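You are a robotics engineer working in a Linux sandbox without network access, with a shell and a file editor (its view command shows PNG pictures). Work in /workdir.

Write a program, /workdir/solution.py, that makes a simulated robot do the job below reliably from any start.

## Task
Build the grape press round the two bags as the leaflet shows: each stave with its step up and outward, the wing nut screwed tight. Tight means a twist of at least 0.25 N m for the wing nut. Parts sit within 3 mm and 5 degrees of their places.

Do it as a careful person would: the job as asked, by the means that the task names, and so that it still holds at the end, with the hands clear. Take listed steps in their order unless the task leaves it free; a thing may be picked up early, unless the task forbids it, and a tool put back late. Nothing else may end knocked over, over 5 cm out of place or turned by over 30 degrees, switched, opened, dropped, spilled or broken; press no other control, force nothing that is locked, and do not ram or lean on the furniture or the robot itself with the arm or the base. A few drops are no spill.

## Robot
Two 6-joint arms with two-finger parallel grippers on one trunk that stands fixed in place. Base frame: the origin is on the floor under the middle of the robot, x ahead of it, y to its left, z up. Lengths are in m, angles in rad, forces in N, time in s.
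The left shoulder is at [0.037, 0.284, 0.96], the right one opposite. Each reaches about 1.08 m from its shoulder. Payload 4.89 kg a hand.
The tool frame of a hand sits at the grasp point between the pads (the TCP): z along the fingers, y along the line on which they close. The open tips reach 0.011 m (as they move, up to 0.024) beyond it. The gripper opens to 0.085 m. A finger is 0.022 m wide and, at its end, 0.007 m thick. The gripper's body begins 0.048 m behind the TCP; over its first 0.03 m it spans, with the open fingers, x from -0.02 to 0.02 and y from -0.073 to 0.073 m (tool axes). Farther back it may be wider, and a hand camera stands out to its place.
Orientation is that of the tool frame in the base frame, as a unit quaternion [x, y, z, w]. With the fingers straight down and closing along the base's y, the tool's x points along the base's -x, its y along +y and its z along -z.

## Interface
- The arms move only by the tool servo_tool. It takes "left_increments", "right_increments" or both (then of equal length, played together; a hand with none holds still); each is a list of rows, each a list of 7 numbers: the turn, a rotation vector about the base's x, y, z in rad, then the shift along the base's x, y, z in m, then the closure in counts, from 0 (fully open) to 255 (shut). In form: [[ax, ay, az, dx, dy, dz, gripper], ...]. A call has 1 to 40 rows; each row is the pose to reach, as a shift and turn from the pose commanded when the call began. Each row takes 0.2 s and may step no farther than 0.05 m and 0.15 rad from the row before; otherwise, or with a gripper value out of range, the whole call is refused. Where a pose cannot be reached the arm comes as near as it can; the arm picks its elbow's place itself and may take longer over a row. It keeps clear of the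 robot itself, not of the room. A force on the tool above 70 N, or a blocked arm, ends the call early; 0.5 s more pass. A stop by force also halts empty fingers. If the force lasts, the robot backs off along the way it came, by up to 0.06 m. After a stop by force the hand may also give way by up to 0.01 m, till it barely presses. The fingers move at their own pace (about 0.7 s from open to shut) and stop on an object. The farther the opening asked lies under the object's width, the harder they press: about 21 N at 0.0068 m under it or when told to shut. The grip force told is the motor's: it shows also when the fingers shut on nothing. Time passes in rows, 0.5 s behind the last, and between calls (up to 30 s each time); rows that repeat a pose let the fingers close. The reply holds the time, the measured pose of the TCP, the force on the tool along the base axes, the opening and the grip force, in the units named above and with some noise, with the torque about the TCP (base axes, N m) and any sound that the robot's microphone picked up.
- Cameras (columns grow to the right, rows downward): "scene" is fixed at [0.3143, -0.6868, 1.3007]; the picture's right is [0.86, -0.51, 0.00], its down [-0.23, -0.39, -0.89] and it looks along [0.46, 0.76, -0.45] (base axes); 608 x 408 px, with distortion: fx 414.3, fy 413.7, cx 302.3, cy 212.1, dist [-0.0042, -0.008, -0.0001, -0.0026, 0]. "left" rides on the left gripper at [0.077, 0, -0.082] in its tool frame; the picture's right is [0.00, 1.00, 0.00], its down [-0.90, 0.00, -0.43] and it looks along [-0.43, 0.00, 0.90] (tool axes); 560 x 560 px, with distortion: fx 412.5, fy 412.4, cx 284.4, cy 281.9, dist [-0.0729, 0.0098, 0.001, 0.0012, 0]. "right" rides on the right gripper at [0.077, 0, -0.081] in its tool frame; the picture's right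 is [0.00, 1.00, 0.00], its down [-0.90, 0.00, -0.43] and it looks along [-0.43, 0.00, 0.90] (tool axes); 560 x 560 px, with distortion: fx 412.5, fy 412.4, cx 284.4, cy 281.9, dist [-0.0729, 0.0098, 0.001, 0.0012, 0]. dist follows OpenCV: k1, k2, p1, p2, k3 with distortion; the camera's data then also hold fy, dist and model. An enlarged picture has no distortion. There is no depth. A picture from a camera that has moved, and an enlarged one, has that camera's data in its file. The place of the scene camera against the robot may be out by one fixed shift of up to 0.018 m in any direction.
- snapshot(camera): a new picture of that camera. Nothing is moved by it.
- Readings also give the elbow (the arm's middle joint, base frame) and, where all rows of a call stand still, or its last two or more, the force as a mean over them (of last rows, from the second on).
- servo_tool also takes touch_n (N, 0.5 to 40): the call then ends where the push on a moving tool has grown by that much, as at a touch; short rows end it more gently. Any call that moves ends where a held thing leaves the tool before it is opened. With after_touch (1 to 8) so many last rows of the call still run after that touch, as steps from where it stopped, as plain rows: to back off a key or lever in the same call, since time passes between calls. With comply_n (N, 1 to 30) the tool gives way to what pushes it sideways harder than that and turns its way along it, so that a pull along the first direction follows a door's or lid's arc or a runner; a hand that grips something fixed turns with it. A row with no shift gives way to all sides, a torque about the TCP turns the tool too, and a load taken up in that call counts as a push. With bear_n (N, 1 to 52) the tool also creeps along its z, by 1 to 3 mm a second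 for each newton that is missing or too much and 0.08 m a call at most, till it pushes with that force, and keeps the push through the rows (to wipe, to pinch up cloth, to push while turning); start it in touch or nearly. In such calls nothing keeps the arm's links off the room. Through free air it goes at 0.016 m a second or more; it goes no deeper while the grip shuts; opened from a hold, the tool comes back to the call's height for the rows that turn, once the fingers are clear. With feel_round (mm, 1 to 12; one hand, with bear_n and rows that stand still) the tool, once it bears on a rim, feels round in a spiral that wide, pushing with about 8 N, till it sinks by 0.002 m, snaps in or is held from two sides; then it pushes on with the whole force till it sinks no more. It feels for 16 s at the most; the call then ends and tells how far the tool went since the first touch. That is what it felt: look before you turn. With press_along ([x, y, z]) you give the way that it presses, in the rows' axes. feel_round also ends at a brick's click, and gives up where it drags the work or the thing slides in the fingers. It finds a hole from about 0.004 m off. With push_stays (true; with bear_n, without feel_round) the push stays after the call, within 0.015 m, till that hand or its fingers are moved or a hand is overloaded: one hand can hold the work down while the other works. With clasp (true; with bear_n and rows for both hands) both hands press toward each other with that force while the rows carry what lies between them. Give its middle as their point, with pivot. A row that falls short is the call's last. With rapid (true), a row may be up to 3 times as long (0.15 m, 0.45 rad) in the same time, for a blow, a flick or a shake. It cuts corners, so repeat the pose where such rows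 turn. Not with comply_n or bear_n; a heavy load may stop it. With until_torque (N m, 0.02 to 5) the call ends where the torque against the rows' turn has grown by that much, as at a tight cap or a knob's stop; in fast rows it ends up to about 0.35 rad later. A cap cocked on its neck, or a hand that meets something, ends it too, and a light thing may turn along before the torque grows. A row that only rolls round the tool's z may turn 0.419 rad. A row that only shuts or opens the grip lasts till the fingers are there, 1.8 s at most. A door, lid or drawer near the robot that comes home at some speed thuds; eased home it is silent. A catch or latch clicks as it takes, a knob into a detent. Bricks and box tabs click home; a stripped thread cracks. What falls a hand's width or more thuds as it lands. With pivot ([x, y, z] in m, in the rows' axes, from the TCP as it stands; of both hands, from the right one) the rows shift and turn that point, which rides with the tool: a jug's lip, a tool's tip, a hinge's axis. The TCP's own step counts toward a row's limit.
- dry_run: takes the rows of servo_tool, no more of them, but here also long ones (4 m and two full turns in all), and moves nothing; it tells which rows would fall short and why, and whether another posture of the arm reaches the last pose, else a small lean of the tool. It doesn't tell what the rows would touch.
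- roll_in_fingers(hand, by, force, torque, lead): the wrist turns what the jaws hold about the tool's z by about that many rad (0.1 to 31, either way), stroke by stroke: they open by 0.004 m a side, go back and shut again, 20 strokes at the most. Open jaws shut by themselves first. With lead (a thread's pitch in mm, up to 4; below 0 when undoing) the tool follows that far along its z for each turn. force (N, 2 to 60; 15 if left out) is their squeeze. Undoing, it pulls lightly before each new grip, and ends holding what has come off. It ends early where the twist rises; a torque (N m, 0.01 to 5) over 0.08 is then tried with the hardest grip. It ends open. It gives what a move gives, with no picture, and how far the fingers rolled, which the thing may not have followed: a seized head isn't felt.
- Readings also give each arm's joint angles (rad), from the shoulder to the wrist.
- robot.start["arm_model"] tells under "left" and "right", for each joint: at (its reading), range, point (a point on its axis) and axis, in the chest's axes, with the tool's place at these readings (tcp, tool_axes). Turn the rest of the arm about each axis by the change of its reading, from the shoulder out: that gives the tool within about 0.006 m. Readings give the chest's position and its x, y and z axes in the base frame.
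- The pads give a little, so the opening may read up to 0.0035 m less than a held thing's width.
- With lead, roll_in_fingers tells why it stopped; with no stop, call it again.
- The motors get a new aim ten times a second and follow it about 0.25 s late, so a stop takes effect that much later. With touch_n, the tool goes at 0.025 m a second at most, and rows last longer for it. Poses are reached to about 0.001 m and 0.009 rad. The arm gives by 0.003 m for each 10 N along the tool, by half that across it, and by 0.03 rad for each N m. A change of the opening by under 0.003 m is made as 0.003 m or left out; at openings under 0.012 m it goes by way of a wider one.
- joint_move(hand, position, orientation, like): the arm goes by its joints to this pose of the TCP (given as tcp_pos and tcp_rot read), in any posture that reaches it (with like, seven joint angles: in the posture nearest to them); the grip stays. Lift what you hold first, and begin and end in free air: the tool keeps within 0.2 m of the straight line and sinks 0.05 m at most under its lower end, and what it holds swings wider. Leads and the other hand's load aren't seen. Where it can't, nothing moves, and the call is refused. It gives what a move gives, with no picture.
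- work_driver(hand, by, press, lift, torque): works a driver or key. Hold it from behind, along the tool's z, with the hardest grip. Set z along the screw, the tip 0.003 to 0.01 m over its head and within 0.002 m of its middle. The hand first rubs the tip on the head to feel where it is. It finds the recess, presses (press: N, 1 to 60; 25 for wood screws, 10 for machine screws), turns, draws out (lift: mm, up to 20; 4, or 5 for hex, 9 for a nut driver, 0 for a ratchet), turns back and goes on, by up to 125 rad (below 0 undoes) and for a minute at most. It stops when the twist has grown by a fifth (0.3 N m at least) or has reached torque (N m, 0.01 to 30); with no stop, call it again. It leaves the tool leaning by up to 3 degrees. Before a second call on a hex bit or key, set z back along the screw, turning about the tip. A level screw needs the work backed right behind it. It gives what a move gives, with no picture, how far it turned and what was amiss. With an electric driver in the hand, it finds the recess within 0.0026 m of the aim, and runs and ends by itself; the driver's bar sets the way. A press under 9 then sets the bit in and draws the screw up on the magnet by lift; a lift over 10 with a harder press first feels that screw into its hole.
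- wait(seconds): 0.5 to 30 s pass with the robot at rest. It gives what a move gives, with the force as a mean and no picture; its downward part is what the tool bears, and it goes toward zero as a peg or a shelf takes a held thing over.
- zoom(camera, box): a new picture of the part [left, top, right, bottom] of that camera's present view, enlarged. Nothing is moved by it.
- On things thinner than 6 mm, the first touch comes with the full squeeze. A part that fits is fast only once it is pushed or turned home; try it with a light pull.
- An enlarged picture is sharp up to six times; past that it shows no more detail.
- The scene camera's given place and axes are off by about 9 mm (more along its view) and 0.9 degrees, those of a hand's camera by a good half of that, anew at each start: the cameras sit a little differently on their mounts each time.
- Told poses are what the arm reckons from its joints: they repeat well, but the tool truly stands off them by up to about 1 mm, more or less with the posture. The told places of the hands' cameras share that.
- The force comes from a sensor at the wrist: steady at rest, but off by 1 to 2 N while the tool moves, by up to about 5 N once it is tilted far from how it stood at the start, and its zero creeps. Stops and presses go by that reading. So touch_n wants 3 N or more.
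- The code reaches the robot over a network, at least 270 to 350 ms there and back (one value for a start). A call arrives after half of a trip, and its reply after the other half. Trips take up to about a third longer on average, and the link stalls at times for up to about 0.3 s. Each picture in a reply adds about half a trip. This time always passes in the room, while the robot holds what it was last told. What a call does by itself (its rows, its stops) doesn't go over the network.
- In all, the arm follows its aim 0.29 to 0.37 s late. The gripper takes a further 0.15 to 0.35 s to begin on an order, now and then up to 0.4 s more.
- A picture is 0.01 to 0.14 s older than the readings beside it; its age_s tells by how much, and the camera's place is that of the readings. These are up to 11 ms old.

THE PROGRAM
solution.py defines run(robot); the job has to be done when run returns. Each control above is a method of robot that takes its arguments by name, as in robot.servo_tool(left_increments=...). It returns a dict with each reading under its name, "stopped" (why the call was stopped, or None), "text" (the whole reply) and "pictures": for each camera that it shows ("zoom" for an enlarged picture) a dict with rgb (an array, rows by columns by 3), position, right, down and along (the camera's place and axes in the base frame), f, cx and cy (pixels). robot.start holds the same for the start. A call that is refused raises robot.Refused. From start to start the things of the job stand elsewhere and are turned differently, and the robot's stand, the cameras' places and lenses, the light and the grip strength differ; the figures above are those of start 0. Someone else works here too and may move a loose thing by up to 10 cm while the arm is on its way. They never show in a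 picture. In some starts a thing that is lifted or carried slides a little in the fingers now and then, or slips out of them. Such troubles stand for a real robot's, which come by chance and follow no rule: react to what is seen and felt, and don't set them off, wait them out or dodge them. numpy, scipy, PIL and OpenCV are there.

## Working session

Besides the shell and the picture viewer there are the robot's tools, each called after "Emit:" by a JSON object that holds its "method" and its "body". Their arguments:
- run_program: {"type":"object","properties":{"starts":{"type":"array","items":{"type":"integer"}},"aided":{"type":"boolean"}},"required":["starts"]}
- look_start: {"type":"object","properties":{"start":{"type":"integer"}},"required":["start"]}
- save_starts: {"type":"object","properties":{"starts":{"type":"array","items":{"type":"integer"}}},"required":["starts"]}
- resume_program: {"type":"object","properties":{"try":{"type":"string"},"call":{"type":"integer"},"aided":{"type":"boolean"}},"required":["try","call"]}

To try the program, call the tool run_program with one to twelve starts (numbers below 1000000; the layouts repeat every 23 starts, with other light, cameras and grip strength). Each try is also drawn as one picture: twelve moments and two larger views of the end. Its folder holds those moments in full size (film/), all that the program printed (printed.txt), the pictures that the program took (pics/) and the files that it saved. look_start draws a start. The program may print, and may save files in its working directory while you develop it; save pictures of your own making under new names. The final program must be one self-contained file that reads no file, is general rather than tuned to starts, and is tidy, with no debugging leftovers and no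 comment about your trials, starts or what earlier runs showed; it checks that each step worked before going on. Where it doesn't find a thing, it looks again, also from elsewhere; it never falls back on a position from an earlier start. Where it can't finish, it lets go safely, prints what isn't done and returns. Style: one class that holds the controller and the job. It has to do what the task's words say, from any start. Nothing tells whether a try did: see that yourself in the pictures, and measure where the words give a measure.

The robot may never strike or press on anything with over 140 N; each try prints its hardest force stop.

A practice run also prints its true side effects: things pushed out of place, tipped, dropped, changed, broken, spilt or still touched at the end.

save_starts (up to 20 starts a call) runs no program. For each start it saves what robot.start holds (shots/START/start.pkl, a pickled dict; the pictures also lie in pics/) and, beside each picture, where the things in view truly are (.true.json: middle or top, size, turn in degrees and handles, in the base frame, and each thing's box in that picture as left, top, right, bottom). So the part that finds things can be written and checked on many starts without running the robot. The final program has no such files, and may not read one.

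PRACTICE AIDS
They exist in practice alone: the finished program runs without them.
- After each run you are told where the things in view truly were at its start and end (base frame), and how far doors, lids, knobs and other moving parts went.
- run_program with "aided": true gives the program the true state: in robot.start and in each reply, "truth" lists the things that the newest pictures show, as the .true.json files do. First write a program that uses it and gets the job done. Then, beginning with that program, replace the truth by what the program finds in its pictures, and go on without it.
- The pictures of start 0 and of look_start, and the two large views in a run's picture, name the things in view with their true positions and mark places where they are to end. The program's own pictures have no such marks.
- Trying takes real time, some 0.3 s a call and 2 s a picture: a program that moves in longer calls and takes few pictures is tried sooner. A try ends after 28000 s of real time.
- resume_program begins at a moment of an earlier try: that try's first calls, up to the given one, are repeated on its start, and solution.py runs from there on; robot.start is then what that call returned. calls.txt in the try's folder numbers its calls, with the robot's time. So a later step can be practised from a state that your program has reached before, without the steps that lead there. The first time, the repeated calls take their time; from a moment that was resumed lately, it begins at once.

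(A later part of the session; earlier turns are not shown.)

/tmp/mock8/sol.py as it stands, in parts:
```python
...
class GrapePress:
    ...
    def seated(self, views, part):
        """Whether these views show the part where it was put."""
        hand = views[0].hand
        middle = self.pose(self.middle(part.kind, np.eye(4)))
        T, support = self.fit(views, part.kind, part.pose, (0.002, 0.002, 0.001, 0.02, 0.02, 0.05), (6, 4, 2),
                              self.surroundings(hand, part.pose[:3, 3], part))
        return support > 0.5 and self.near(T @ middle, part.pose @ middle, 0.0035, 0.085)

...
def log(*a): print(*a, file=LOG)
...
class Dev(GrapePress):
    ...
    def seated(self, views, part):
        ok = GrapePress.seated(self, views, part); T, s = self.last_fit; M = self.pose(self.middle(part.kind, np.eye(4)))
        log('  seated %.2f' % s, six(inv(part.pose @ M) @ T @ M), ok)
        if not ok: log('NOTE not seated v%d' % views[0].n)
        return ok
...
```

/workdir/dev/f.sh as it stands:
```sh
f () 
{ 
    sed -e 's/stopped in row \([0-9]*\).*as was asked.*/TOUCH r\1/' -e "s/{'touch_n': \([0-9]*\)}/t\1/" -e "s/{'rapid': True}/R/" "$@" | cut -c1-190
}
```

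Emit:
{"method": "run_program", "body": {"starts": [23,24,25,27,29,31,32,33,35,37,38,40], "aided": true}}

```text
start 23: the program ran to its end; ended at 1166 s after 500 calls; force stops 0; side effects: none; picture: runs/015_start23/film.png
truly, at the start (base frame, m): grape bag middle [0.88, -0.099, 0.774], turned 60.0 degrees; grape bag middle [0.928, 0.025, 0.774], turned -91.0 degrees; basket stave middle [0.777, 0.506, 0.8], turned 177.0 degrees; basket stave middle [0.775, 0.47, 0.8], turned 177.0 degrees; basket stave middle [0.774, 0.434, 0.8], turned 177.0 degrees; basket stave middle [0.772, 0.398, 0.8], turned 177.0 degrees; basket stave middle [0.77, 0.362, 0.8], turned 177.0 degrees; basket stave middle [0.769, 0.326, 0.8], turned 177.0 degrees; basket stave middle [0.771, -0.022, 0.8], turned -2.0 degrees; basket stave middle [0.77, -0.058, 0.8], turned -2.0 degrees; basket stave middle [0.768, -0.094, 0.8], turned -2.0 degrees; basket stave middle [0.767, -0.13, 0.8], turned -2.0 degrees; basket stave middle [0.766, -0.166, 0.8], turned -2.0 degrees; basket stave middle [0.764, -0.202, 0.8], turned -2.0 degrees; iron hoop middle [0.907, 0.526, 0.748], turned -83.0 degrees; half round board middle [0.672, -0.031, 0.754], turned -138.0 degrees
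truly, at the end (base frame, m): grape bag middle [0.76, 0.149, 0.808], turned 90.0 degrees; grape bag middle [0.82, 0.149, 0.808], turned -90.0 degrees; basket stave middle [0.76, 0.202, 0.828], turned -150.0 degrees; basket stave middle [0.79, 0.211, 0.828], turned -180.0 degrees; basket stave middle [0.821, 0.203, 0.828], turned 151.0 degrees; basket stave middle [0.843, 0.18, 0.828], turned 120.0 degrees; basket stave middle [0.851, 0.15, 0.828], turned 90.0 degrees; basket stave middle [0.81, 0.29, 0.745], turned -65.0 degrees; basket stave middle [0.79, 0.089, 0.828], turned 0.0 degrees; basket stave middle [0.82, 0.097, 0.828], turned 30.0 degrees; basket stave middle [0.737, 0.18, 0.828], turned -120.0 degrees; basket stave middle [0.729, 0.15, 0.828], turned -90.0 degrees; basket stave middle [0.737, 0.12, 0.828], turned -60.0 degrees; iron hoop middle [0.791, 0.149, 0.867], turned 89.0 degrees; half round board middle [0.821, 0.149, 0.856], turned -90.0 degrees; half round board middle [0.759, 0.149, 0.856], turned 90.0 degrees
failed stave 11

start 24: the program ran to its end; ended at 2133 s after 961 calls; force stops 0; side effects: none; picture: runs/015_start24/film.png
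truly, at the start (base frame, m): grape bag middle [0.83, -0.075, 0.774], turned 2.0 degrees; grape bag middle [0.89, -0.345, 0.774], turned 63.0 degrees; basket stave middle [0.76, 0.403, 0.8], turned -179.0 degrees; basket stave middle [0.76, 0.367, 0.8], turned -179.0 degrees; basket stave middle [0.761, 0.331, 0.8], turned -179.0 degrees; basket stave middle [0.762, 0.295, 0.8], turned -179.0 degrees; basket stave middle [0.762, 0.259, 0.8], turned -179.0 degrees; basket stave middle [0.763, 0.223, 0.8], turned -179.0 degrees; basket stave middle [0.775, -0.135, 0.8], turned 0.0 degrees; basket stave middle [0.775, -0.171, 0.8], turned 0.0 degrees; basket stave middle [0.775, -0.207, 0.8], turned 0.0 degrees; basket stave middle [0.775, -0.243, 0.8], turned 0.0 degrees; basket stave middle [0.775, -0.279, 0.8], turned 0.0 degrees; basket stave middle [0.775, -0.315, 0.8], turned 0.0 degrees; iron hoop middle [1.014, 0.386, 0.748], turned -84.0 degrees; half round board middle [0.691, -0.166, 0.754], turned -122.0 degrees
truly, at the end (base frame, m): 
failed bag 1
failed hoop 0
failed board 1

start 25: the program ran to its end; ended at 1395 s after 616 calls; force stops 0; side effects: none; picture: runs/015_start25/film.png
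truly, at the start (base frame, m): grape bag middle [0.957, 0.042, 0.774], turned 51.0 degrees; grape bag middle [0.868, -0.363, 0.774], turned -26.0 degrees; basket stave middle [0.775, 0.415, 0.8], turned 180.0 degrees; basket stave middle [0.775, 0.379, 0.8], turned 180.0 degrees; basket stave middle [0.775, 0.343, 0.8], turned 180.0 degrees; basket stave middle [0.775, 0.307, 0.8], turned 180.0 degrees; basket stave middle [0.775, 0.271, 0.8], turned 180.0 degrees; basket stave middle [0.775, 0.235, 0.8], turned 180.0 degrees; basket stave middle [0.791, -0.089, 0.8], turned 0.0 degrees; basket stave middle [0.791, -0.125, 0.8], turned 0.0 degrees; basket stave middle [0.791, -0.161, 0.8], turned 0.0 degrees; basket stave middle [0.79, -0.197, 0.8], turned 0.0 degrees; basket stave middle [0.79, -0.233, 0.8], turned 0.0 degrees; basket stave middle [0.79, -0.269, 0.8], turned 0.0 degrees; iron hoop middle [0.93, 0.44, 0.748], turned -51.0 degrees; half round board middle [0.954, -0.172, 0.754], turned 63.0 degrees
truly, at the end (base frame, m): grape bag middle [0.82, 0.05, 0.808], turned -91.0 degrees; grape bag middle [0.688, -0.066, 0.76], turned 44.0 degrees; basket stave middle [0.737, 0.08, 0.828], turned -120.0 degrees; basket stave middle [0.759, 0.103, 0.828], turned -150.0 degrees; basket stave middle [0.79, 0.11, 0.828], turned 180.0 degrees; basket stave middle [0.82, 0.103, 0.828], turned 150.0 degrees; basket stave middle [0.843, 0.08, 0.828], turned 120.0 degrees; basket stave middle [0.851, 0.05, 0.828], turned 89.0 degrees; basket stave middle [0.79, -0.011, 0.828], turned 0.0 degrees; basket stave middle [0.821, -0.003, 0.828], turned 30.0 degrees; basket stave middle [0.843, 0.019, 0.828], turned 59.0 degrees; basket stave middle [0.729, 0.05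, 0.828], turned -90.0 degrees; basket stave middle [0.737, 0.019, 0.828], turned -60.0 degrees; basket stave middle [0.759, -0.003, 0.828], turned -30.0 degrees; iron hoop middle [0.79, 0.05, 0.867], turned -89.0 degrees; half round board middle [0.756, 0.05, 0.808], turned 92.0 degrees
failed bag 1
failed board 1

start 27: the program ran to its end; ended at 1291 s after 570 calls; force stops 0; side effects: none; picture: runs/015_start27/film.png
truly, at the start (base frame, m): grape bag middle [0.893, -0.19, 0.774], turned 150.0 degrees; grape bag middle [0.827, -0.329, 0.774], turned 52.0 degrees; basket stave middle [0.835, 0.494, 0.8], turned 154.0 degrees; basket stave middle [0.819, 0.462, 0.8], turned 154.0 degrees; basket stave middle [0.803, 0.43, 0.8], turned 154.0 degrees; basket stave middle [0.787, 0.397, 0.8], turned 154.0 degrees; basket stave middle [0.771, 0.365, 0.8], turned 154.0 degrees; basket stave middle [0.755, 0.333, 0.8], turned 154.0 degrees; basket stave middle [0.709, -0.074, 0.8], turned 10.0 degrees; basket stave middle [0.715, -0.109, 0.8], turned 10.0 degrees; basket stave middle [0.721, -0.145, 0.8], turned 10.0 degrees; basket stave middle [0.727, -0.18, 0.8], turned 10.0 degrees; basket stave middle [0.733, -0.216, 0.8], turned 10.0 degrees; basket stave middle [0.739, -0.251, 0.8], turned 10.0 degrees; iron hoop middle [1.064, 0.399, 0.748], turned 158.0 degrees; half round board middle [0.884, -0.002, 0.754], turned -88.0 degrees
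truly, at the end (base frame, m): grape bag middle [0.821, 0.099, 0.808], turned -90.0 degrees; grape bag middle [0.759, 0.099, 0.808], turned 90.0 degrees; basket stave middle [0.79, 0.161, 0.828], turned 180.0 degrees; basket stave middle [0.82, 0.153, 0.828], turned 150.0 degrees; basket stave middle [0.843, 0.13, 0.828], turned 120.0 degrees; basket stave middle [0.789, 0.4, 0.8], turned 154.0 degrees; basket stave middle [0.79, 0.378, 0.813], turned 151.0 degrees; basket stave middle [0.851, 0.1, 0.828], turned 90.0 degrees; basket stave middle [0.79, 0.039, 0.828], turned 0.0 degrees; basket stave middle [0.843, 0.07, 0.828], turned 60.0 degrees; basket stave middle [0.76, 0.153, 0.828], turned -150.0 degrees; basket stave middle [0.82, 0.047, 0.828], turned 30.0 degrees; basket stave middle [0.737, 0.13, 0.828], turned -120.0 degrees; basket stave middle [0.729, 0.1, 0.828], turned -90.0 degrees; iron hoop middle [0.79, 0.1, 0.867], turned 90.0 degrees; half round board middle [0.822, 0.099, 0.856], turned -91.0 degrees
failed stave 10
failed stave 11

start 29: the program ran to its end; ended at 1794 s after 813 calls; force stops 0; side effects: none; picture: runs/015_start29/film.png
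truly, at the start (base frame, m): grape bag middle [0.934, -0.123, 0.774], turned 114.0 degrees; grape bag middle [0.657, -0.098, 0.774], turned -92.0 degrees; basket stave middle [0.74, 0.302, 0.8], turned -171.0 degrees; basket stave middle [0.745, 0.266, 0.8], turned -171.0 degrees; basket stave middle [0.751, 0.231, 0.8], turned -171.0 degrees; basket stave middle [0.756, 0.195, 0.8], turned -171.0 degrees; basket stave middle [0.761, 0.16, 0.8], turned -171.0 degrees; basket stave middle [0.767, 0.124, 0.8], turned -171.0 degrees; basket stave middle [0.795, -0.265, 0.8], turned 20.0 degrees; basket stave middle [0.808, -0.299, 0.8], turned 20.0 degrees; basket stave middle [0.82, -0.333, 0.8], turned 20.0 degrees; basket stave middle [0.833, -0.366, 0.8], turned 20.0 degrees; basket stave middle [0.845, -0.4, 0.8], turned 20.0 degrees; basket stave middle [0.858, -0.434, 0.8], turned 20.0 degrees; iron hoop middle [0.94, 0.104, 0.748], turned 87.0 degrees; half round board middle [0.953, -0.275, 0.754], turned -138.0 degrees
truly, at the end (base frame, m): grape bag middle [0.759, -0.05, 0.808], turned 90.0 degrees; grape bag middle [0.82, -0.049, 0.808], turned -90.0 degrees; basket stave middle [0.729, -0.05, 0.828], turned -90.0 degrees; basket stave middle [0.737, -0.02, 0.828], turned -120.0 degrees; basket stave middle [0.759, 0.003, 0.828], turned -150.0 degrees; basket stave middle [0.79, 0.012, 0.828], turned -180.0 degrees; basket stave middle [0.82, 0.003, 0.828], turned 150.0 degrees; basket stave middle [0.843, -0.019, 0.828], turned 120.0 degrees; basket stave middle [0.79, -0.111, 0.828], turned 0.0 degrees; basket stave middle [0.821, -0.103, 0.828], turned 30.0 degrees; basket stave middle [0.843, -0.08, 0.828], turned 60.0 degrees; basket stave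 middle [0.851, -0.05, 0.828], turned 90.0 degrees; basket stave middle [0.737, -0.081, 0.828], turned -60.0 degrees; basket stave middle [0.759, -0.103, 0.828], turned -31.0 degrees; iron hoop middle [0.791, -0.05, 0.867], turned 90.0 degrees; half round board middle [0.821, -0.05, 0.856], turned -90.0 degrees
failed board 1
failed nut 0

start 31: the program ran to its end; ended at 1698 s after 751 calls; force stops 0; side effects: none; picture: runs/015_start31/film.png
truly, at the start (base frame, m): grape bag middle [1.001, -0.062, 0.774], turned 88.0 degrees; grape bag middle [0.993, -0.38, 0.774], turned 49.0 degrees; basket stave middle [0.782, 0.365, 0.8], turned 180.0 degrees; basket stave middle [0.781, 0.329, 0.8], turned 180.0 degrees; basket stave middle [0.781, 0.293, 0.8], turned 180.0 degrees; basket stave middle [0.781, 0.257, 0.8], turned 180.0 degrees; basket stave middle [0.781, 0.221, 0.8], turned 180.0 degrees; basket stave middle [0.78, 0.185, 0.8], turned 180.0 degrees; basket stave middle [0.832, -0.093, 0.8], turned 5.0 degrees; basket stave middle [0.835, -0.129, 0.8], turned 5.0 degrees; basket stave middle [0.838, -0.165, 0.8], turned 5.0 degrees; basket stave middle [0.841, -0.201, 0.8], turned 5.0 degrees; basket stave middle [0.844, -0.237, 0.8], turned 5.0 degrees; basket stave middle [0.847, -0.273, 0.8], turned 5.0 degrees; iron hoop middle [0.945, 0.371, 0.748], turned 101.0 degrees; half round board middle [0.728, -0.147, 0.754], turned -136.0 degrees
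truly, at the end (base frame, m): grape bag middle [0.821, 0.05, 0.808], turned -90.0 degrees; grape bag middle [0.782, -0.114, 0.76], turned -81.0 degrees; basket stave middle [0.76, 0.103, 0.828], turned -150.0 degrees; basket stave middle [0.79, 0.111, 0.828], turned 180.0 degrees; basket stave middle [0.82, 0.103, 0.828], turned 150.0 degrees; basket stave middle [0.843, 0.08, 0.828], turned 121.0 degrees; basket stave middle [0.851, 0.05, 0.828], turned 90.0 degrees; basket stave middle [0.821, -0.003, 0.828], turned 29.0 degrees; basket stave middle [0.79, -0.011, 0.828], turned -1.0 degrees; basket stave middle [0.843, 0.019, 0.828], turned 60.0 degrees; basket stave middle [0.737, 0.081, 0.828], turned -120.0 degrees; basket stave middle [0.729, 0.05, 0.828], turned -90.0 degrees; basket stave middle [0.738, 0.02, 0.828], turned -60.0 degrees; iron hoop middle [0.791, 0.052, 0.867], turned 90.0 degrees; half round board middle [0.761, 0.051, 0.802], turned 92.0 degrees; half round board middle [0.821, 0.05, 0.856], turned -90.0 degrees
failed bag 1
failed stave 11
failed board 1
failed block 0

start 32: the program ran to its end; ended at 1280 s after 563 calls; force stops 0; side effects: none; picture: runs/015_start32/film.png
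truly, at the start (base frame, m): grape bag middle [0.93, -0.147, 0.774], turned -142.0 degrees; grape bag middle [0.859, -0.299, 0.774], turned 123.0 degrees; basket stave middle [0.812, 0.359, 0.8], turned 179.0 degrees; basket stave middle [0.811, 0.323, 0.8], turned 179.0 degrees; basket stave middle [0.811, 0.287, 0.8], turned 179.0 degrees; basket stave middle [0.81, 0.251, 0.8], turned 179.0 degrees; basket stave middle [0.809, 0.215, 0.8], turned 179.0 degrees; basket stave middle [0.809, 0.179, 0.8], turned 179.0 degrees; basket stave middle [0.769, -0.101, 0.8], turned 2.0 degrees; basket stave middle [0.77, -0.137, 0.8], turned 2.0 degrees; basket stave middle [0.771, -0.173, 0.8], turned 2.0 degrees; basket stave middle [0.772, -0.209, 0.8], turned 2.0 degrees; basket stave middle [0.773, -0.245, 0.8], turned 2.0 degrees; basket stave middle [0.774, -0.281, 0.8], turned 2.0 degrees; iron hoop middle [0.948, 0.344, 0.748], turned -86.0 degrees; half round board middle [0.664, -0.009, 0.754], turned -70.0 degrees
truly, at the end (base frame, m): grape bag middle [0.82, 0.049, 0.808], turned -90.0 degrees; grape bag middle [0.84, -0.393, 0.76], turned -174.0 degrees; basket stave middle [0.737, 0.081, 0.828], turned -120.0 degrees; basket stave middle [0.759, 0.103, 0.828], turned -150.0 degrees; basket stave middle [0.821, 0.103, 0.828], turned 150.0 degrees; basket stave middle [0.843, 0.081, 0.828], turned 120.0 degrees; basket stave middle [0.79, 0.111, 0.828], turned 180.0 degrees; basket stave middle [0.821, -0.002, 0.828], turned 30.0 degrees; basket stave middle [0.79, -0.011, 0.828], turned 0.0 degrees; basket stave middle [0.843, 0.02, 0.828], turned 59.0 degrees; basket stave middle [0.851, 0.05, 0.828], turned 90.0 degrees; basket stave middle [0.729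, 0.05, 0.828], turned -90.0 degrees; basket stave middle [0.737, 0.02, 0.828], turned -60.0 degrees; basket stave middle [0.759, -0.003, 0.828], turned -30.0 degrees; iron hoop middle [0.79, 0.051, 0.867], turned -90.0 degrees; half round board middle [0.821, 0.05, 0.856], turned -90.0 degrees
failed bag 1
failed board 1

start 33: the program ran to its end; ended at 1902 s after 894 calls; force stops 0; side effects: sk thrust on the floor; picture: runs/015_start33/film.png
truly, at the start (base frame, m): grape bag middle [0.985, -0.163, 0.774], turned 175.0 degrees; grape bag middle [0.99, 0.034, 0.774], turned -98.0 degrees; basket stave middle [0.826, 0.408, 0.8], turned 169.0 degrees; basket stave middle [0.819, 0.373, 0.8], turned 169.0 degrees; basket stave middle [0.812, 0.337, 0.8], turned 169.0 degrees; basket stave middle [0.805, 0.302, 0.8], turned 169.0 degrees; basket stave middle [0.797, 0.267, 0.8], turned 169.0 degrees; basket stave middle [0.79, 0.231, 0.8], turned 169.0 degrees; basket stave middle [0.833, -0.062, 0.8], turned 5.0 degrees; basket stave middle [0.836, -0.097, 0.8], turned 5.0 degrees; basket stave middle [0.839, -0.133, 0.8], turned 5.0 degrees; basket stave middle [0.842, -0.169, 0.8], turned 5.0 degrees; basket stave middle [0.846, -0.205, 0.8], turned 5.0 degrees; basket stave middle [0.849, -0.241, 0.8], turned 5.0 degrees; iron hoop middle [0.95, 0.236, 0.748], turned -80.0 degrees; half round board middle [0.746, -0.171, 0.754], turned -78.0 degrees
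truly, at the end (base frame, m): grape bag middle [0.915, -0.22, 0.76], turned 110.0 degrees; grape bag middle [0.82, 0.099, 0.808], turned -90.0 degrees; basket stave middle [0.737, 0.131, 0.828], turned -120.0 degrees; basket stave middle [0.759, 0.153, 0.828], turned -150.0 degrees; basket stave middle [0.79, 0.161, 0.828], turned 180.0 degrees; basket stave middle [0.821, 0.153, 0.828], turned 150.0 degrees; basket stave middle [0.842, 0.13, 0.828], turned 120.0 degrees; basket stave middle [0.842, 0.07, 0.828], turned 60.0 degrees; basket stave middle [0.85, 0.1, 0.828], turned 90.0 degrees; basket stave middle [0.79, 0.039, 0.828], turned 0.0 degrees; basket stave middle [0.82, 0.048, 0.828], turned 30.0 degrees; basket stave middle [0.729, 0.1, 0.828], turned -90.0 degrees; basket stave middle [0.737, 0.07, 0.828], turned -60.0 degrees; basket stave middle [0.759, 0.047, 0.828], turned -30.0 degrees; iron hoop middle [0.788, 0.1, 0.867], turned 90.0 degrees; half round board middle [0.82, 0.1, 0.856], turned -90.0 degrees
failed bag 1
failed board 1
failed block 0
failed nut 0

start 35: the program ran to its end; ended at 2431 s after 1103 calls; force stops 0; side effects: none; picture: runs/015_start35/film.png
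truly, at the start (base frame, m): grape bag middle [0.869, -0.095, 0.774], turned -160.0 degrees; grape bag middle [0.848, -0.434, 0.774], turned -38.0 degrees; basket stave middle [0.751, 0.409, 0.8], turned 180.0 degrees; basket stave middle [0.751, 0.373, 0.8], turned 180.0 degrees; basket stave middle [0.751, 0.337, 0.8], turned 180.0 degrees; basket stave middle [0.75, 0.301, 0.8], turned 180.0 degrees; basket stave middle [0.75, 0.265, 0.8], turned 180.0 degrees; basket stave middle [0.75, 0.229, 0.8], turned 180.0 degrees; basket stave middle [0.665, -0.042, 0.8], turned 14.0 degrees; basket stave middle [0.673, -0.077, 0.8], turned 14.0 degrees; basket stave middle [0.682, -0.112, 0.8], turned 14.0 degrees; basket stave middle [0.69, -0.147, 0.8], turned 14.0 degrees; basket stave middle [0.699, -0.182, 0.8], turned 14.0 degrees; basket stave middle [0.707, -0.217, 0.8], turned 14.0 degrees; iron hoop middle [0.908, 0.397, 0.748], turned -176.0 degrees; half round board middle [0.859, -0.245, 0.754], turned 177.0 degrees
truly, at the end (base frame, m): grape bag middle [0.804, -0.196, 0.76], turned 123.0 degrees; grape bag middle [0.82, 0.05, 0.808], turned -89.0 degrees; basket stave middle [0.737, 0.08, 0.828], turned -120.0 degrees; basket stave middle [0.76, 0.103, 0.828], turned -150.0 degrees; basket stave middle [0.79, 0.111, 0.828], turned 0.0 degrees; basket stave middle [0.821, 0.103, 0.828], turned 150.0 degrees; basket stave middle [0.843, 0.08, 0.828], turned 120.0 degrees; basket stave middle [0.851, 0.05, 0.828], turned 90.0 degrees; basket stave middle [0.79, -0.012, 0.828], turned 0.0 degrees; basket stave middle [0.821, -0.003, 0.828], turned 30.0 degrees; basket stave middle [0.843, 0.019, 0.828], turned 60.0 degrees; basket stave middle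 [0.729, 0.05, 0.828], turned -90.0 degrees; basket stave middle [0.737, 0.019, 0.828], turned -60.0 degrees; basket stave middle [0.76, -0.003, 0.828], turned -30.0 degrees; iron hoop middle [0.79, 0.047, 0.878], turned 90.0 degrees; half round board middle [0.821, 0.05, 0.856], turned -90.0 degrees
failed bag 1
failed hoop 0
failed board 1

start 37: the program ran to its end; ended at 1305 s after 600 calls; force stops 0; side effects: none; picture: runs/015_start37/film.png
truly, at the start (base frame, m): grape bag middle [0.73, -0.11, 0.774], turned 90.0 degrees; grape bag middle [0.97, -0.24, 0.774], turned 172.0 degrees; basket stave middle [0.793, 0.547, 0.8], turned 171.0 degrees; basket stave middle [0.787, 0.512, 0.8], turned 171.0 degrees; basket stave middle [0.781, 0.476, 0.8], turned 171.0 degrees; basket stave middle [0.776, 0.44, 0.8], turned 171.0 degrees; basket stave middle [0.77, 0.405, 0.8], turned 171.0 degrees; basket stave middle [0.764, 0.369, 0.8], turned 171.0 degrees; basket stave middle [0.791, 0.013, 0.8], turned 2.0 degrees; basket stave middle [0.792, -0.023, 0.8], turned 2.0 degrees; basket stave middle [0.794, -0.059, 0.8], turned 2.0 degrees; basket stave middle [0.795, -0.094, 0.8], turned 2.0 degrees; basket stave middle [0.797, -0.13, 0.8], turned 2.0 degrees; basket stave middle [0.798, -0.166, 0.8], turned 2.0 degrees; iron hoop middle [0.994, 0.424, 0.748], turned -93.0 degrees; half round board middle [0.68, 0.245, 0.754], turned -85.0 degrees
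truly, at the end (base frame, m): grape bag middle [0.82, 0.15, 0.808], turned -90.0 degrees; grape bag middle [0.91, -0.292, 0.76], turned 126.0 degrees; basket stave middle [0.76, 0.202, 0.828], turned -151.0 degrees; basket stave middle [0.737, 0.181, 0.828], turned -120.0 degrees; basket stave middle [0.79, 0.21, 0.828], turned 180.0 degrees; basket stave middle [0.82, 0.202, 0.828], turned 150.0 degrees; basket stave middle [0.842, 0.179, 0.828], turned 120.0 degrees; basket stave middle [0.85, 0.15, 0.828], turned 90.0 degrees; basket stave middle [0.79, 0.089, 0.828], turned 0.0 degrees; basket stave middle [0.82, 0.097, 0.828], turned 30.0 degrees; basket stave middle [0.837, -0.139, 0.745], turned 9.0 degrees; basket stave middle [0.729, 0.15, 0.828], turned -90.0 degrees; basket stave middle [0.736, 0.119, 0.828], turned -60.0 degrees; iron hoop middle [0.788, 0.147, 0.867], turned -91.0 degrees; half round board middle [0.821, 0.15, 0.856], turned -90.0 degrees; half round board middle [0.761, 0.15, 0.805], turned 90.0 degrees
failed bag 1
failed stave 11
failed board 1

start 38: the program ran to its end; ended at 1029 s after 499 calls; force stops 0; side effects: none; picture: runs/015_start38/film.png
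truly, at the start (base frame, m): grape bag middle [0.937, 0.092, 0.774], turned 21.0 degrees; grape bag middle [0.908, -0.052, 0.774], turned -80.0 degrees; basket stave middle [0.779, 0.492, 0.8], turned 179.0 degrees; basket stave middle [0.778, 0.456, 0.8], turned 179.0 degrees; basket stave middle [0.778, 0.42, 0.8], turned 179.0 degrees; basket stave middle [0.777, 0.384, 0.8], turned 179.0 degrees; basket stave middle [0.777, 0.348, 0.8], turned 179.0 degrees; basket stave middle [0.776, 0.312, 0.8], turned 179.0 degrees; basket stave middle [0.651, 0.086, 0.8], turned 7.0 degrees; basket stave middle [0.655, 0.05, 0.8], turned 7.0 degrees; basket stave middle [0.659, 0.014, 0.8], turned 7.0 degrees; basket stave middle [0.664, -0.021, 0.8], turned 7.0 degrees; basket stave middle [0.668, -0.057, 0.8], turned 7.0 degrees; basket stave middle [0.673, -0.093, 0.8], turned 7.0 degrees; iron hoop middle [0.967, 0.459, 0.748], turned 130.0 degrees; half round board middle [0.8, -0.206, 0.754], turned 155.0 degrees
truly, at the end (base frame, m): grape bag middle [0.933, 0.197, 0.761], turned -132.0 degrees; grape bag middle [0.821, 0.149, 0.808], turned -90.0 degrees; basket stave middle [0.737, 0.18, 0.828], turned -120.0 degrees; basket stave middle [0.759, 0.203, 0.828], turned -150.0 degrees; basket stave middle [0.79, 0.211, 0.828], turned 180.0 degrees; basket stave middle [0.821, 0.203, 0.828], turned 150.0 degrees; basket stave middle [0.843, 0.18, 0.828], turned 120.0 degrees; basket stave middle [0.851, 0.15, 0.828], turned 90.0 degrees; basket stave middle [0.79, 0.089, 0.828], turned 0.0 degrees; basket stave middle [0.82, 0.097, 0.828], turned 30.0 degrees; basket stave middle [0.729, 0.15, 0.828], turned -90.0 degrees; basket stave middle [0.737, 0.12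, 0.828], turned -60.0 degrees; basket stave middle [0.76, 0.097, 0.828], turned -30.0 degrees; iron hoop middle [0.79, 0.149, 0.867], turned -90.0 degrees; half round board middle [0.757, 0.148, 0.799], turned 92.0 degrees; half round board middle [0.82, 0.15, 0.856], turned -90.0 degrees
failed bag 1
failed board 1

start 40: the program ran to its end; ended at 1847 s after 867 calls; force stops 0; side effects: sk thrust on the floor; picture: runs/015_start40/film.png
truly, at the start (base frame, m): grape bag middle [0.904, -0.096, 0.774], turned 165.0 degrees; grape bag middle [0.757, -0.438, 0.774], turned 163.0 degrees; basket stave middle [0.736, 0.442, 0.8], turned 174.0 degrees; basket stave middle [0.733, 0.406, 0.8], turned 174.0 degrees; basket stave middle [0.729, 0.37, 0.8], turned 174.0 degrees; basket stave middle [0.726, 0.334, 0.8], turned 174.0 degrees; basket stave middle [0.722, 0.298, 0.8], turned 174.0 degrees; basket stave middle [0.719, 0.262, 0.8], turned 174.0 degrees; basket stave middle [0.794, -0.12, 0.8], turned 3.0 degrees; basket stave middle [0.796, -0.156, 0.8], turned 3.0 degrees; basket stave middle [0.798, -0.192, 0.8], turned 3.0 degrees; basket stave middle [0.799, -0.228, 0.8], turned 3.0 degrees; basket stave middle [0.801, -0.264, 0.8], turned 3.0 degrees; basket stave middle [0.803, -0.3, 0.8], turned 3.0 degrees; iron hoop middle [0.92, 0.448, 0.748], turned 120.0 degrees; half round board middle [0.705, -0.159, 0.754], turned 85.0 degrees
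truly, at the end (base frame, m): grape bag middle [0.786, -0.078, 0.764], turned 93.0 degrees; grape bag middle [0.82, 0.049, 0.808], turned -90.0 degrees; basket stave middle [0.737, 0.08, 0.828], turned -120.0 degrees; basket stave middle [0.759, 0.103, 0.828], turned -150.0 degrees; basket stave middle [0.79, 0.111, 0.828], turned 179.0 degrees; basket stave middle [0.82, 0.102, 0.828], turned 150.0 degrees; basket stave middle [0.843, 0.08, 0.828], turned 120.0 degrees; basket stave middle [0.851, 0.05, 0.828], turned 90.0 degrees; basket stave middle [0.79, -0.011, 0.828], turned 0.0 degrees; basket stave middle [0.82, -0.003, 0.828], turned 30.0 degrees; basket stave middle [0.704, -0.068, 0.764], turned 103.0 degrees; basket stave middle [0.843, 0.019, 0.828], turned 60.0 degrees; basket stave middle [0.729, 0.05, 0.828], turned -90.0 degrees; basket stave middle [0.737, 0.019, 0.828], turned -60.0 degrees; iron hoop middle [0.79, 0.05, 0.867], turned 90.0 degrees; half round board middle [0.762, 0.05, 0.804], turned 90.0 degrees
failed bag 1
failed stave 11
failed board 1
failed block 0
```

```bash
cd /workdir/dev; cat > dr.py <<'E'
import glob,re,sys
for d in sorted(glob.glob(f'/workdir/runs/{sys.argv[1]}_start*/log.txt'),key=lambda p:int(re.search(r'start(\d+)',p)[1])):
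    out=[];cur=None;kind=None;takes=0;seen=set()
    for l in open(d):
        m=re.match(r'TAKE #(\d+) (\w+).*cost ([\d.]+)',l)
        if m:
            kind,n=m[2],m[1]
            if cur is not None: cur.append(f'T{kind[:2]}#{n}c{float(m[3]):.0f}')
        if 'let fall' in l or 'held thing left' in l:
            if cur is None: cur=[];out.append(cur);seen=set()
            cur.append(('DROP' if 'left the' in l else 'fall')+f' {kind}#{n}')
        if cur is None: continue
        m=re.match(r'NOTE stray (\w+) \[(\d+).*?\] ([\d.]+) ?(?:\[(.*?)\] \[(.*?)\])?',l)
        if m:
            if float(m[3])>0.6:
                t=f'{m[1][:2]} v{m[2]} {m[3]} ({" ".join(x.rstrip(".") for x in m[4].split())}) up({" ".join(x.rstrip(".") for x in m[5].split())})'
                key=(m[1],tuple(round(float(x)/30) for x in m[5].split()))
                if key not in seen: cur.append(t)
                seen.add(key)
            elif cur[-1]!='?': cur.append('?')
        if 'took False' in l: cur.append('x')
        if re.match(r'  seated.*False',l): cur.append('unseated')
        if re.match(r'  seated.*True',l) or l.startswith('TIGHT'): cur.append('OK'); cur=None
        elif 'FAILED' in l: cur.append('FAILED'); cur=None
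    print('==',d.split('/')[-2])
    for c in out:
        if len(sys.argv)>2 and not any(k in c[0] for k in sys.argv[2:]): continue
        print('  ',' '.join(c)[:330])
E
python3 dr.py 015
```

```text
== 015_start23
   fall stave#47 st v66 0.99 (773 38 36) up(75 6 66) Tst#74c11 OK
   fall stave#117 st v135 0.88 (789 294 5) up(100 -0 0) Tst#143c2 OK
   fall hoop#300 Tho#316c2 DROP hoop#316 x Tho#330c2 OK
   fall board#355 ? bo v403 0.99 (642 -236 25) up(-100 -9 -0) Tbo#411c15 Tbo#422c5 OK
   fall block#434 st v453 0.94 (809 289 5) up(-100 -0 0) Tbl#461c1 DROP block#461 x Tbl#474c1 OK
== 015_start24
   fall bag#22 ba v41 0.97 (963 -97 19) up(100 -0 0) Tba#49c6 OK
   fall stave#133 st v151 0.90 (771 -101 24) up(94 -14 -31) Tst#159c26 Tst#170c16 Tst#181c2 OK
   fall stave#242 st v260 0.98 (698 287 5) up(-100 0 -0) Tst#268c16 Tst#279c1 OK
   DROP stave#328 x st v344 0.93 (776 -316 59) up(0 -0 100) Tst#352c2 OK
   fall hoop#370 ? FAILED
   fall board#802 Tbo#817c5 OK
   fall board#830 Tbo#846c3 unseated unseated bo v880 0.81 (765 50 61) up(24 -11 96) FAILED
   fall nut#932 Tnu#947c2
== 015_start25
   fall bag#44 ba v63 0.97 (689 -64 21) up(-100 -6 0) st v74 0.98 (796 -89 59) up(-0 0 100) Tba#82c14 Tba#93c8 OK
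   fall stave#238 st v256 0.94 (885 410 18) up(97 -1 -26) Tst#264c24 Tst#275c15 Tst#286c2 OK
   fall stave#298 st v316 0.96 (775 415 59) up(-0 0 100) Tst#324c2 OK
   fall hoop#379 Tho#395c2 OK
   fall board#408 Tbo#424c5 OK
   fall board#437 Tbo#452c4 unseated unseated ? bo v504 0.79 (773 48 47) up(-35 2 94) bo v522 0.69 (760 47 49) up(36 2 93) FAILED
   fall block#553 ? bl v583 0.83 (823 94 157) up(0 -1 100) Tbl#591c2 OK
== 015_start27
   fall bag#22 Tba#38c7 OK
   fall bag#51 Tba#66c7 OK
   fall stave#128 st v146 0.94 (789 376 72) up(-39 23 89) ? st v175 0.98 (789 400 59) up(-8 -0 100) Tst#183c3 OK
   DROP stave#195 x st v211 0.96 (820 463 59) up(0 -1 100) Tst#219c2 OK
   DROP stave#231 ? st v259 0.98 (780 248 5) up(100 -0 0) Tst#267c24 Tst#278c17 Tst#289c2 OK
   fall stave#313 st v332 0.93 (734 -230 71) up(-31 -0 95) Tst#340c10 Tst#352c2 OK
   DROP hoop#473 fall hoop#473 Tho#489c4 OK
   fall block#528 Tbl#544c1 OK
== 015_start29
   fall stave#58 ? st v88 0.94 (778 -103 105) up(32 0 95) Tst#96c7 OK
   fall stave#187 st v205 0.95 (751 183 79) up(-1 -0 100) Tst#213c2 OK
   fall block#409 bl v428 0.99 (806 278 29) up(100 -10 -0) Tbl#436c18 Tbl#447c1 OK
   fall nut#459 ? bo v547 0.82 (751 -76 42) up(34 45 -83) ? nu v569 0.94 (687 61 20) up(95 13 -27) bo v587 0.95 (774 -43 42) up(20 39 -90) ? FAILED
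== 015_start31
   fall bag#34 ba v52 0.96 (782 -113 21) up(-100 6 0) Tba#60c38 Tba#73c7 OK
   fall stave#145 st v163 0.90 (878 3 5) up(100 0 0) Tst#171c2 OK
   fall stave#283 st v301 0.94 (831 -183 79) up(-0 0 100) Tst#309c2 OK
   fall hoop#380 Tho#396c2 OK
   fall block#502 ? bl v532 0.62 (802 52 52) up(48 3 88) ? bl v604 0.66 (803 49 56) up(-48 37 80) ? bl v730 0.71 (797 46 43) up(27 -85 -45) FAILED
== 015_start32
   fall bag#35 ba v53 0.96 (842 -393 21) up(-100 6 0) FAILED
   fall stave#139 ? st v169 0.96 (946 172 5) up(100 -0 -0) Tst#177c24 Tst#189c16 Tst#200c4 OK
   fall stave#262 st v280 0.98 (671 255 13) up(-0 -100 -0) Tst#288c15 DROP stave#288 Tst#315c18 Tst#326c2 OK
   fall board#388 Tbo#403c3 OK
   fall board#416 Tbo#432c3 unseated unseated bo v466 0.63 (761 57 51) up(15 -32 -93) FAILED
   fall block#505 Tbl#521c1 OK
   fall nut#534 Tnu#549c1
== 015_start33
   fall bag#22 ba v41 0.94 (915 -218 21) up(-100 -6 0) Tba#49c28 Tba#60c7 OK
   fall stave#119 st v138 0.93 (758 -34 5) up(-100 -0 0) Tst#146c16 Tst#158c2 OK
   fall stave#255 st v273 0.96 (809 364 79) up(1 0 100) Tst#281c2 OK
   fall hoop#330 Tho#346c2 OK
   fall board#371 Tbo#387c4 unseated unseated bo v421 0.77 (761 98 57) up(-48 19 -86) FAILED
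   fall block#460 ? FAILED
   fall nut#826 nu v844 0.91 (749 262 20) up(-91 32 -27) FAILED
== 015_start35
   fall bag#22 ba v41 0.95 (806 -200 21) up(-100 6 0) Tba#49c6 OK
   fall stave#188 st v206 0.76 (757 198 27) up(-92 4 -40) Tst#214c29 Tst#226c20 Tst#237c2 OK
   fall stave#258 st v277 0.87 (631 355 5) up(100 0 -0) Tst#285c15 Tst#296c1 OK
   fall board#973 ba v992 0.97 (803 -195 21) up(-100 6 -0) Tbo#1000c4 OK
   fall board#1012 bo v1030 0.85 (741 -181 20) up(52 21 -83) FAILED
== 015_start37
   fall bag#22 ba v41 0.93 (912 -292 21) up(-100 -6 0) Tba#49c27 Tba#60c6 OK
   DROP stave#193 ? st v221 0.96 (790 280 28) up(85 -0 53) Tst#229c14 Tst#241c1 OK
   fall stave#253 st v271 0.95 (682 451 5) up(-100 -0 -0) Tst#279c16 Tst#290c1 OK
   fall stave#314 st v332 0.92 (838 -139 6) up(-99 16 0) Tst#340c2 OK
   fall board#424 Tbo#439c3 OK
   fall board#452 Tbo#468c5 unseated unseated bo v502 0.95 (760 150 48) up(4 7 -100) FAILED
   fall block#541 Tbl#557c1 OK
   fall nut#570 Tnu#586c1
== 015_start38
   fall bag#22 ba v40 0.91 (935 199 24) up(-98 19 0) Tba#48c8 OK
   fall stave#157 st v175 0.97 (792 306 79) up(0 0 100) Tst#183c2 OK
   fall stave#225 st v243 0.92 (773 407 79) up(-0 -0 100) Tst#251c1 OK
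   fall hoop#311 Tho#326c2 OK
   fall board#340 Tbo#356c7 OK
   fall board#369 Tbo#384c4 unseated unseated bo v418 0.75 (762 148 56) up(-59 7 80) FAILED
   fall nut#470 Tnu#485c1
== 015_start40
   fall bag#22 ba v41 0.97 (786 -70 30) up(-89 -45 0) Tba#49c7 OK
   fall stave#133 ? st v162 0.99 (708 -69 25) up(79 -54 -28) Tst#170c2 OK
   fall board#350 Tbo#366c3 OK
   fall board#379 Tbo#394c3 unseated unseated bo v428 0.82 (761 52 51) up(72 3 -70) bo v446 0.96 (750 53 42) up(40 10 91) FAILED
   fall block#477 ? bo v554 0.78 (761 54 58) up(36 -9 93) ? FAILED
```

```bash
cd /workdir/dev; . ./f.sh; python3 sm.py 015 board hoop | awk '/start29|start24/{p=1;print;next} /^==/{p=0} p' | cut -c1-330; f ../runs/015_start29/log.txt | grep -n "FAILED\|TAKE.*board" ; python3 - <<'E'
import cv2,numpy as np
ims=[]
for s,n in ((24,388),(29,None),(31,None)):
    import glob,pickle
    fs=sorted(glob.glob(f'/workdir/runs/015_start{s}/v[0-9]*.pkl'),key=lambda f:int(f.split('/v')[-1][:-4]))
    im=cv2.imread(sorted(glob.glob(f'/workdir/runs/015_start{s}/pics/*scene.png'),key=lambda f:int(f.split('/')[-1].split('_')[0]))[-1]); ims.append(cv2.resize(im[60:340,90:520],None,fx=1.3,fy=1.3))
cv2.imwrite('v.png',np.hstack(ims))
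E
```

```text
== 015_start24
  #22 bag [ 830 -105] right c7.9 [ 29 -24 40] L10 S-0 | #29thud, NOTE let fall r5, FOUND#38 22111112, NOTE stray bag [41, 43, 45, 47, 49] 0.97 [963. -97.  19.] [100.  -0.  
  #49 bag [ 916 -359] right c6.5 [ 29 -24 40] L10 S-0 | held56 0.73, seated 0.93, FOUND#68 22121112, FOUND#76 22121112, FOUND#84 22121112, FOUND#92 22121112, FOUND#100 22121112, FOUND#108 22121112, NOTE FAILED bag 1
  #133 stave [ 775 -208] right c2.4 [-2 0 94] L4 S0 | #139thud, NOTE let fall r5, FOUND#148 22121111, NOTE stray stave [151, 153, 155, 157, 159] 0.90 [ 771. -101.   24.] [ 
  #242 stave [760 367] left c1.4 [-2 0 94] L4 S0 | #248thud, NOTE let fall r3, FOUND#257 22121111, NOTE stray stave [260, 262, 264, 266, 268] 0.98 [698. 287.   5.] [-100
  #328 stave [ 775 -316] right c1.8 [-2 0 94] L4 S0 | DROP#333, took False d(0 0 -0) r(0 0 0) 1.00, FOUND#341 22121111, NOTE stray stave [344, 346, 348, 350, 352] 0.93 [ 776. -316.   59.] [ 
  #352 stave [ 776 -316] right c1.8 [-2 -0 94] L4 S-0 | held359 d(-0 -0 0) r(-0 3 -0) 0.79, touch#362+20, held365 0.93, seated 0.91
  #370 hoop [1013 385] left c8.2 [ 0 80 9] L7 S-7 | #377thud, NOTE let fall r4, FOUND#386 22120112, NOTE stray hoop [389, 391, 393, 395, 397] 0.00, NOTE stray hoop [400, 402, 404, 406, 408] 0.20 [882. 702.  66.] [-82. , FOUND#415 22120112, NOTE stray hoop [418, 420, 422, 424, 426] 0.00, NOTE stray hoop [429, 431, 433, 435, 437] 
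  #802 board [ 664 -150] left c3.4 [20 0 21] L4 S0 | #808thud, NOTE let fall r7, FOUND#817 22120112
  #817 board [ 877 -111] right c4.9 [20 0 21] L4 S-0 | held825 0.93, seated 0.89
  #830 board [ 777 -423] right c3.2 [20 -0 21] L0 S-0 | #837thud, NOTE let fall r3, FOUND#846 22120112
  #846 board [ 765 -436] right c3.2 [20 -0 21] L0 S-0 | held854 0.94, seated d(0 0 0) r(0 -0 0) 0.13, NOTE not seated v859, seated d(0 -1 -0) r(-1 -0 -1) 0.25, NOTE not seated v862, FOUND#877 21120112, NOTE stray board [880, 882, 884, 886, 888] 0.81 [765.  50.  61.] [ 24., FOUND#895 22120112, FOUND#903 22120112, FOUND#911 221201
  #932 nut [874 182] left c1.5 [-0 0 17] L4 S0 | #938thud, NOTE let fall r5, FOUND#947 22120112
== 015_start29
  #22 bag [628 -98] right c6.4 [ 29 -24 40] L10 S-0 | took False d(0 -2 0) r(0 0 3) 0.01, FOUND#32 22121112
  #58 stave [ 797 -265] right c1.5 [-2 0 94] L4 S0 | #65thud, NOTE let fall r8, FOUND#74 22121111, NOTE stray stave [77, 79, 81, 83, 85] 0.00, NOTE stray stave [88, 90, 92, 94, 96] 0.94 [ 778. -103.  105.] [32.  0
  #96 stave [ 774 -120] right c7.2 [ 0 0 70] L10 S-0 | held103 0.95, touch#106+20, held109 0.94, seated 0.98
  #187 stave [749 230] left c1.5 [-2 -0 94] L4 S0 | #193thud, NOTE let fall r5, FOUND#202 22121111, NOTE stray stave [205, 207, 209, 211, 213] 0.95 [751. 183.  79.] [ -1.
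  #237 stave [739 301] left c1.9 [-2 -0 94] L4 S0 | held244 0.93, touch#247+22, held250 0.92, seated 0.95
  #280 hoop [938 104] left c3.3 [ 0 80 9] L4 S0 | held288 0.95, seated 0.96
  #293 board [ 933 -252] right c4.8 [ 24 -18 21] L14 S-0 | held301 0.92, seated 0.96
  #306 board [ 655 -485] right c4.0 [ 24 -20 21] L10 S-0 | held313 d(3 -0 -0) r(0 -1 0) 0.63, touch#316+41, held319 d(1 0 0) r(-0 -1 0) 0.59, touch#322+41, held325 d(0 -0 -0) r(0 -0 -0) 0.56, touch#328+42, held331 d(-0 -0 -0) r(0 -1 -0) 0.58, touch#334+42, held337 d(-0 0 -0) r(0 -2 -0) 0.66, seated d(-1 -4 -1) r(0 -0 -0) 0.94, N
  #409 block [794 384] left c1.5 [ 0 0 20] L4 S-0 | #416thud, NOTE let fall r7, FOUND#425 22021112, NOTE stray block [428, 430, 432, 434, 436] 0.99 [806. 278.  29.] [100.
  #459 nut [662 177] right c1.5 [ 0 0 17] L4 S-0 | #466thud, NOTE let fall r6, FOUND#475 22121012, NOTE stray nut [478, 480, 482, 484, 486] 0.00, NOTE stray nut [489, 491, 493, 495, 497] 0.43 [686.  58.  19.] [14. 22, FOUND#504 21121012, NOTE stray board [507, 509, 511, 513, 515] 0.00 [761. -49.  41.] [-41., NOTE stray nut [518,
291:TAKE #293 board [ 933. -252.] right cost 4.8 bite [ 24. -18.  21.] lean 14 slant -0 to d[  0.   0. 102.] r[0. 0. 0.]
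305:TAKE #306 board [ 655. -485.] right cost 4.0 bite [ 24. -20.  21.] lean 10 slant -0 to d[  0.   0. 102.] r[  0.   0. 180.]
397:NOTE FAILED board 1
697:NOTE FAILED nut 0
```

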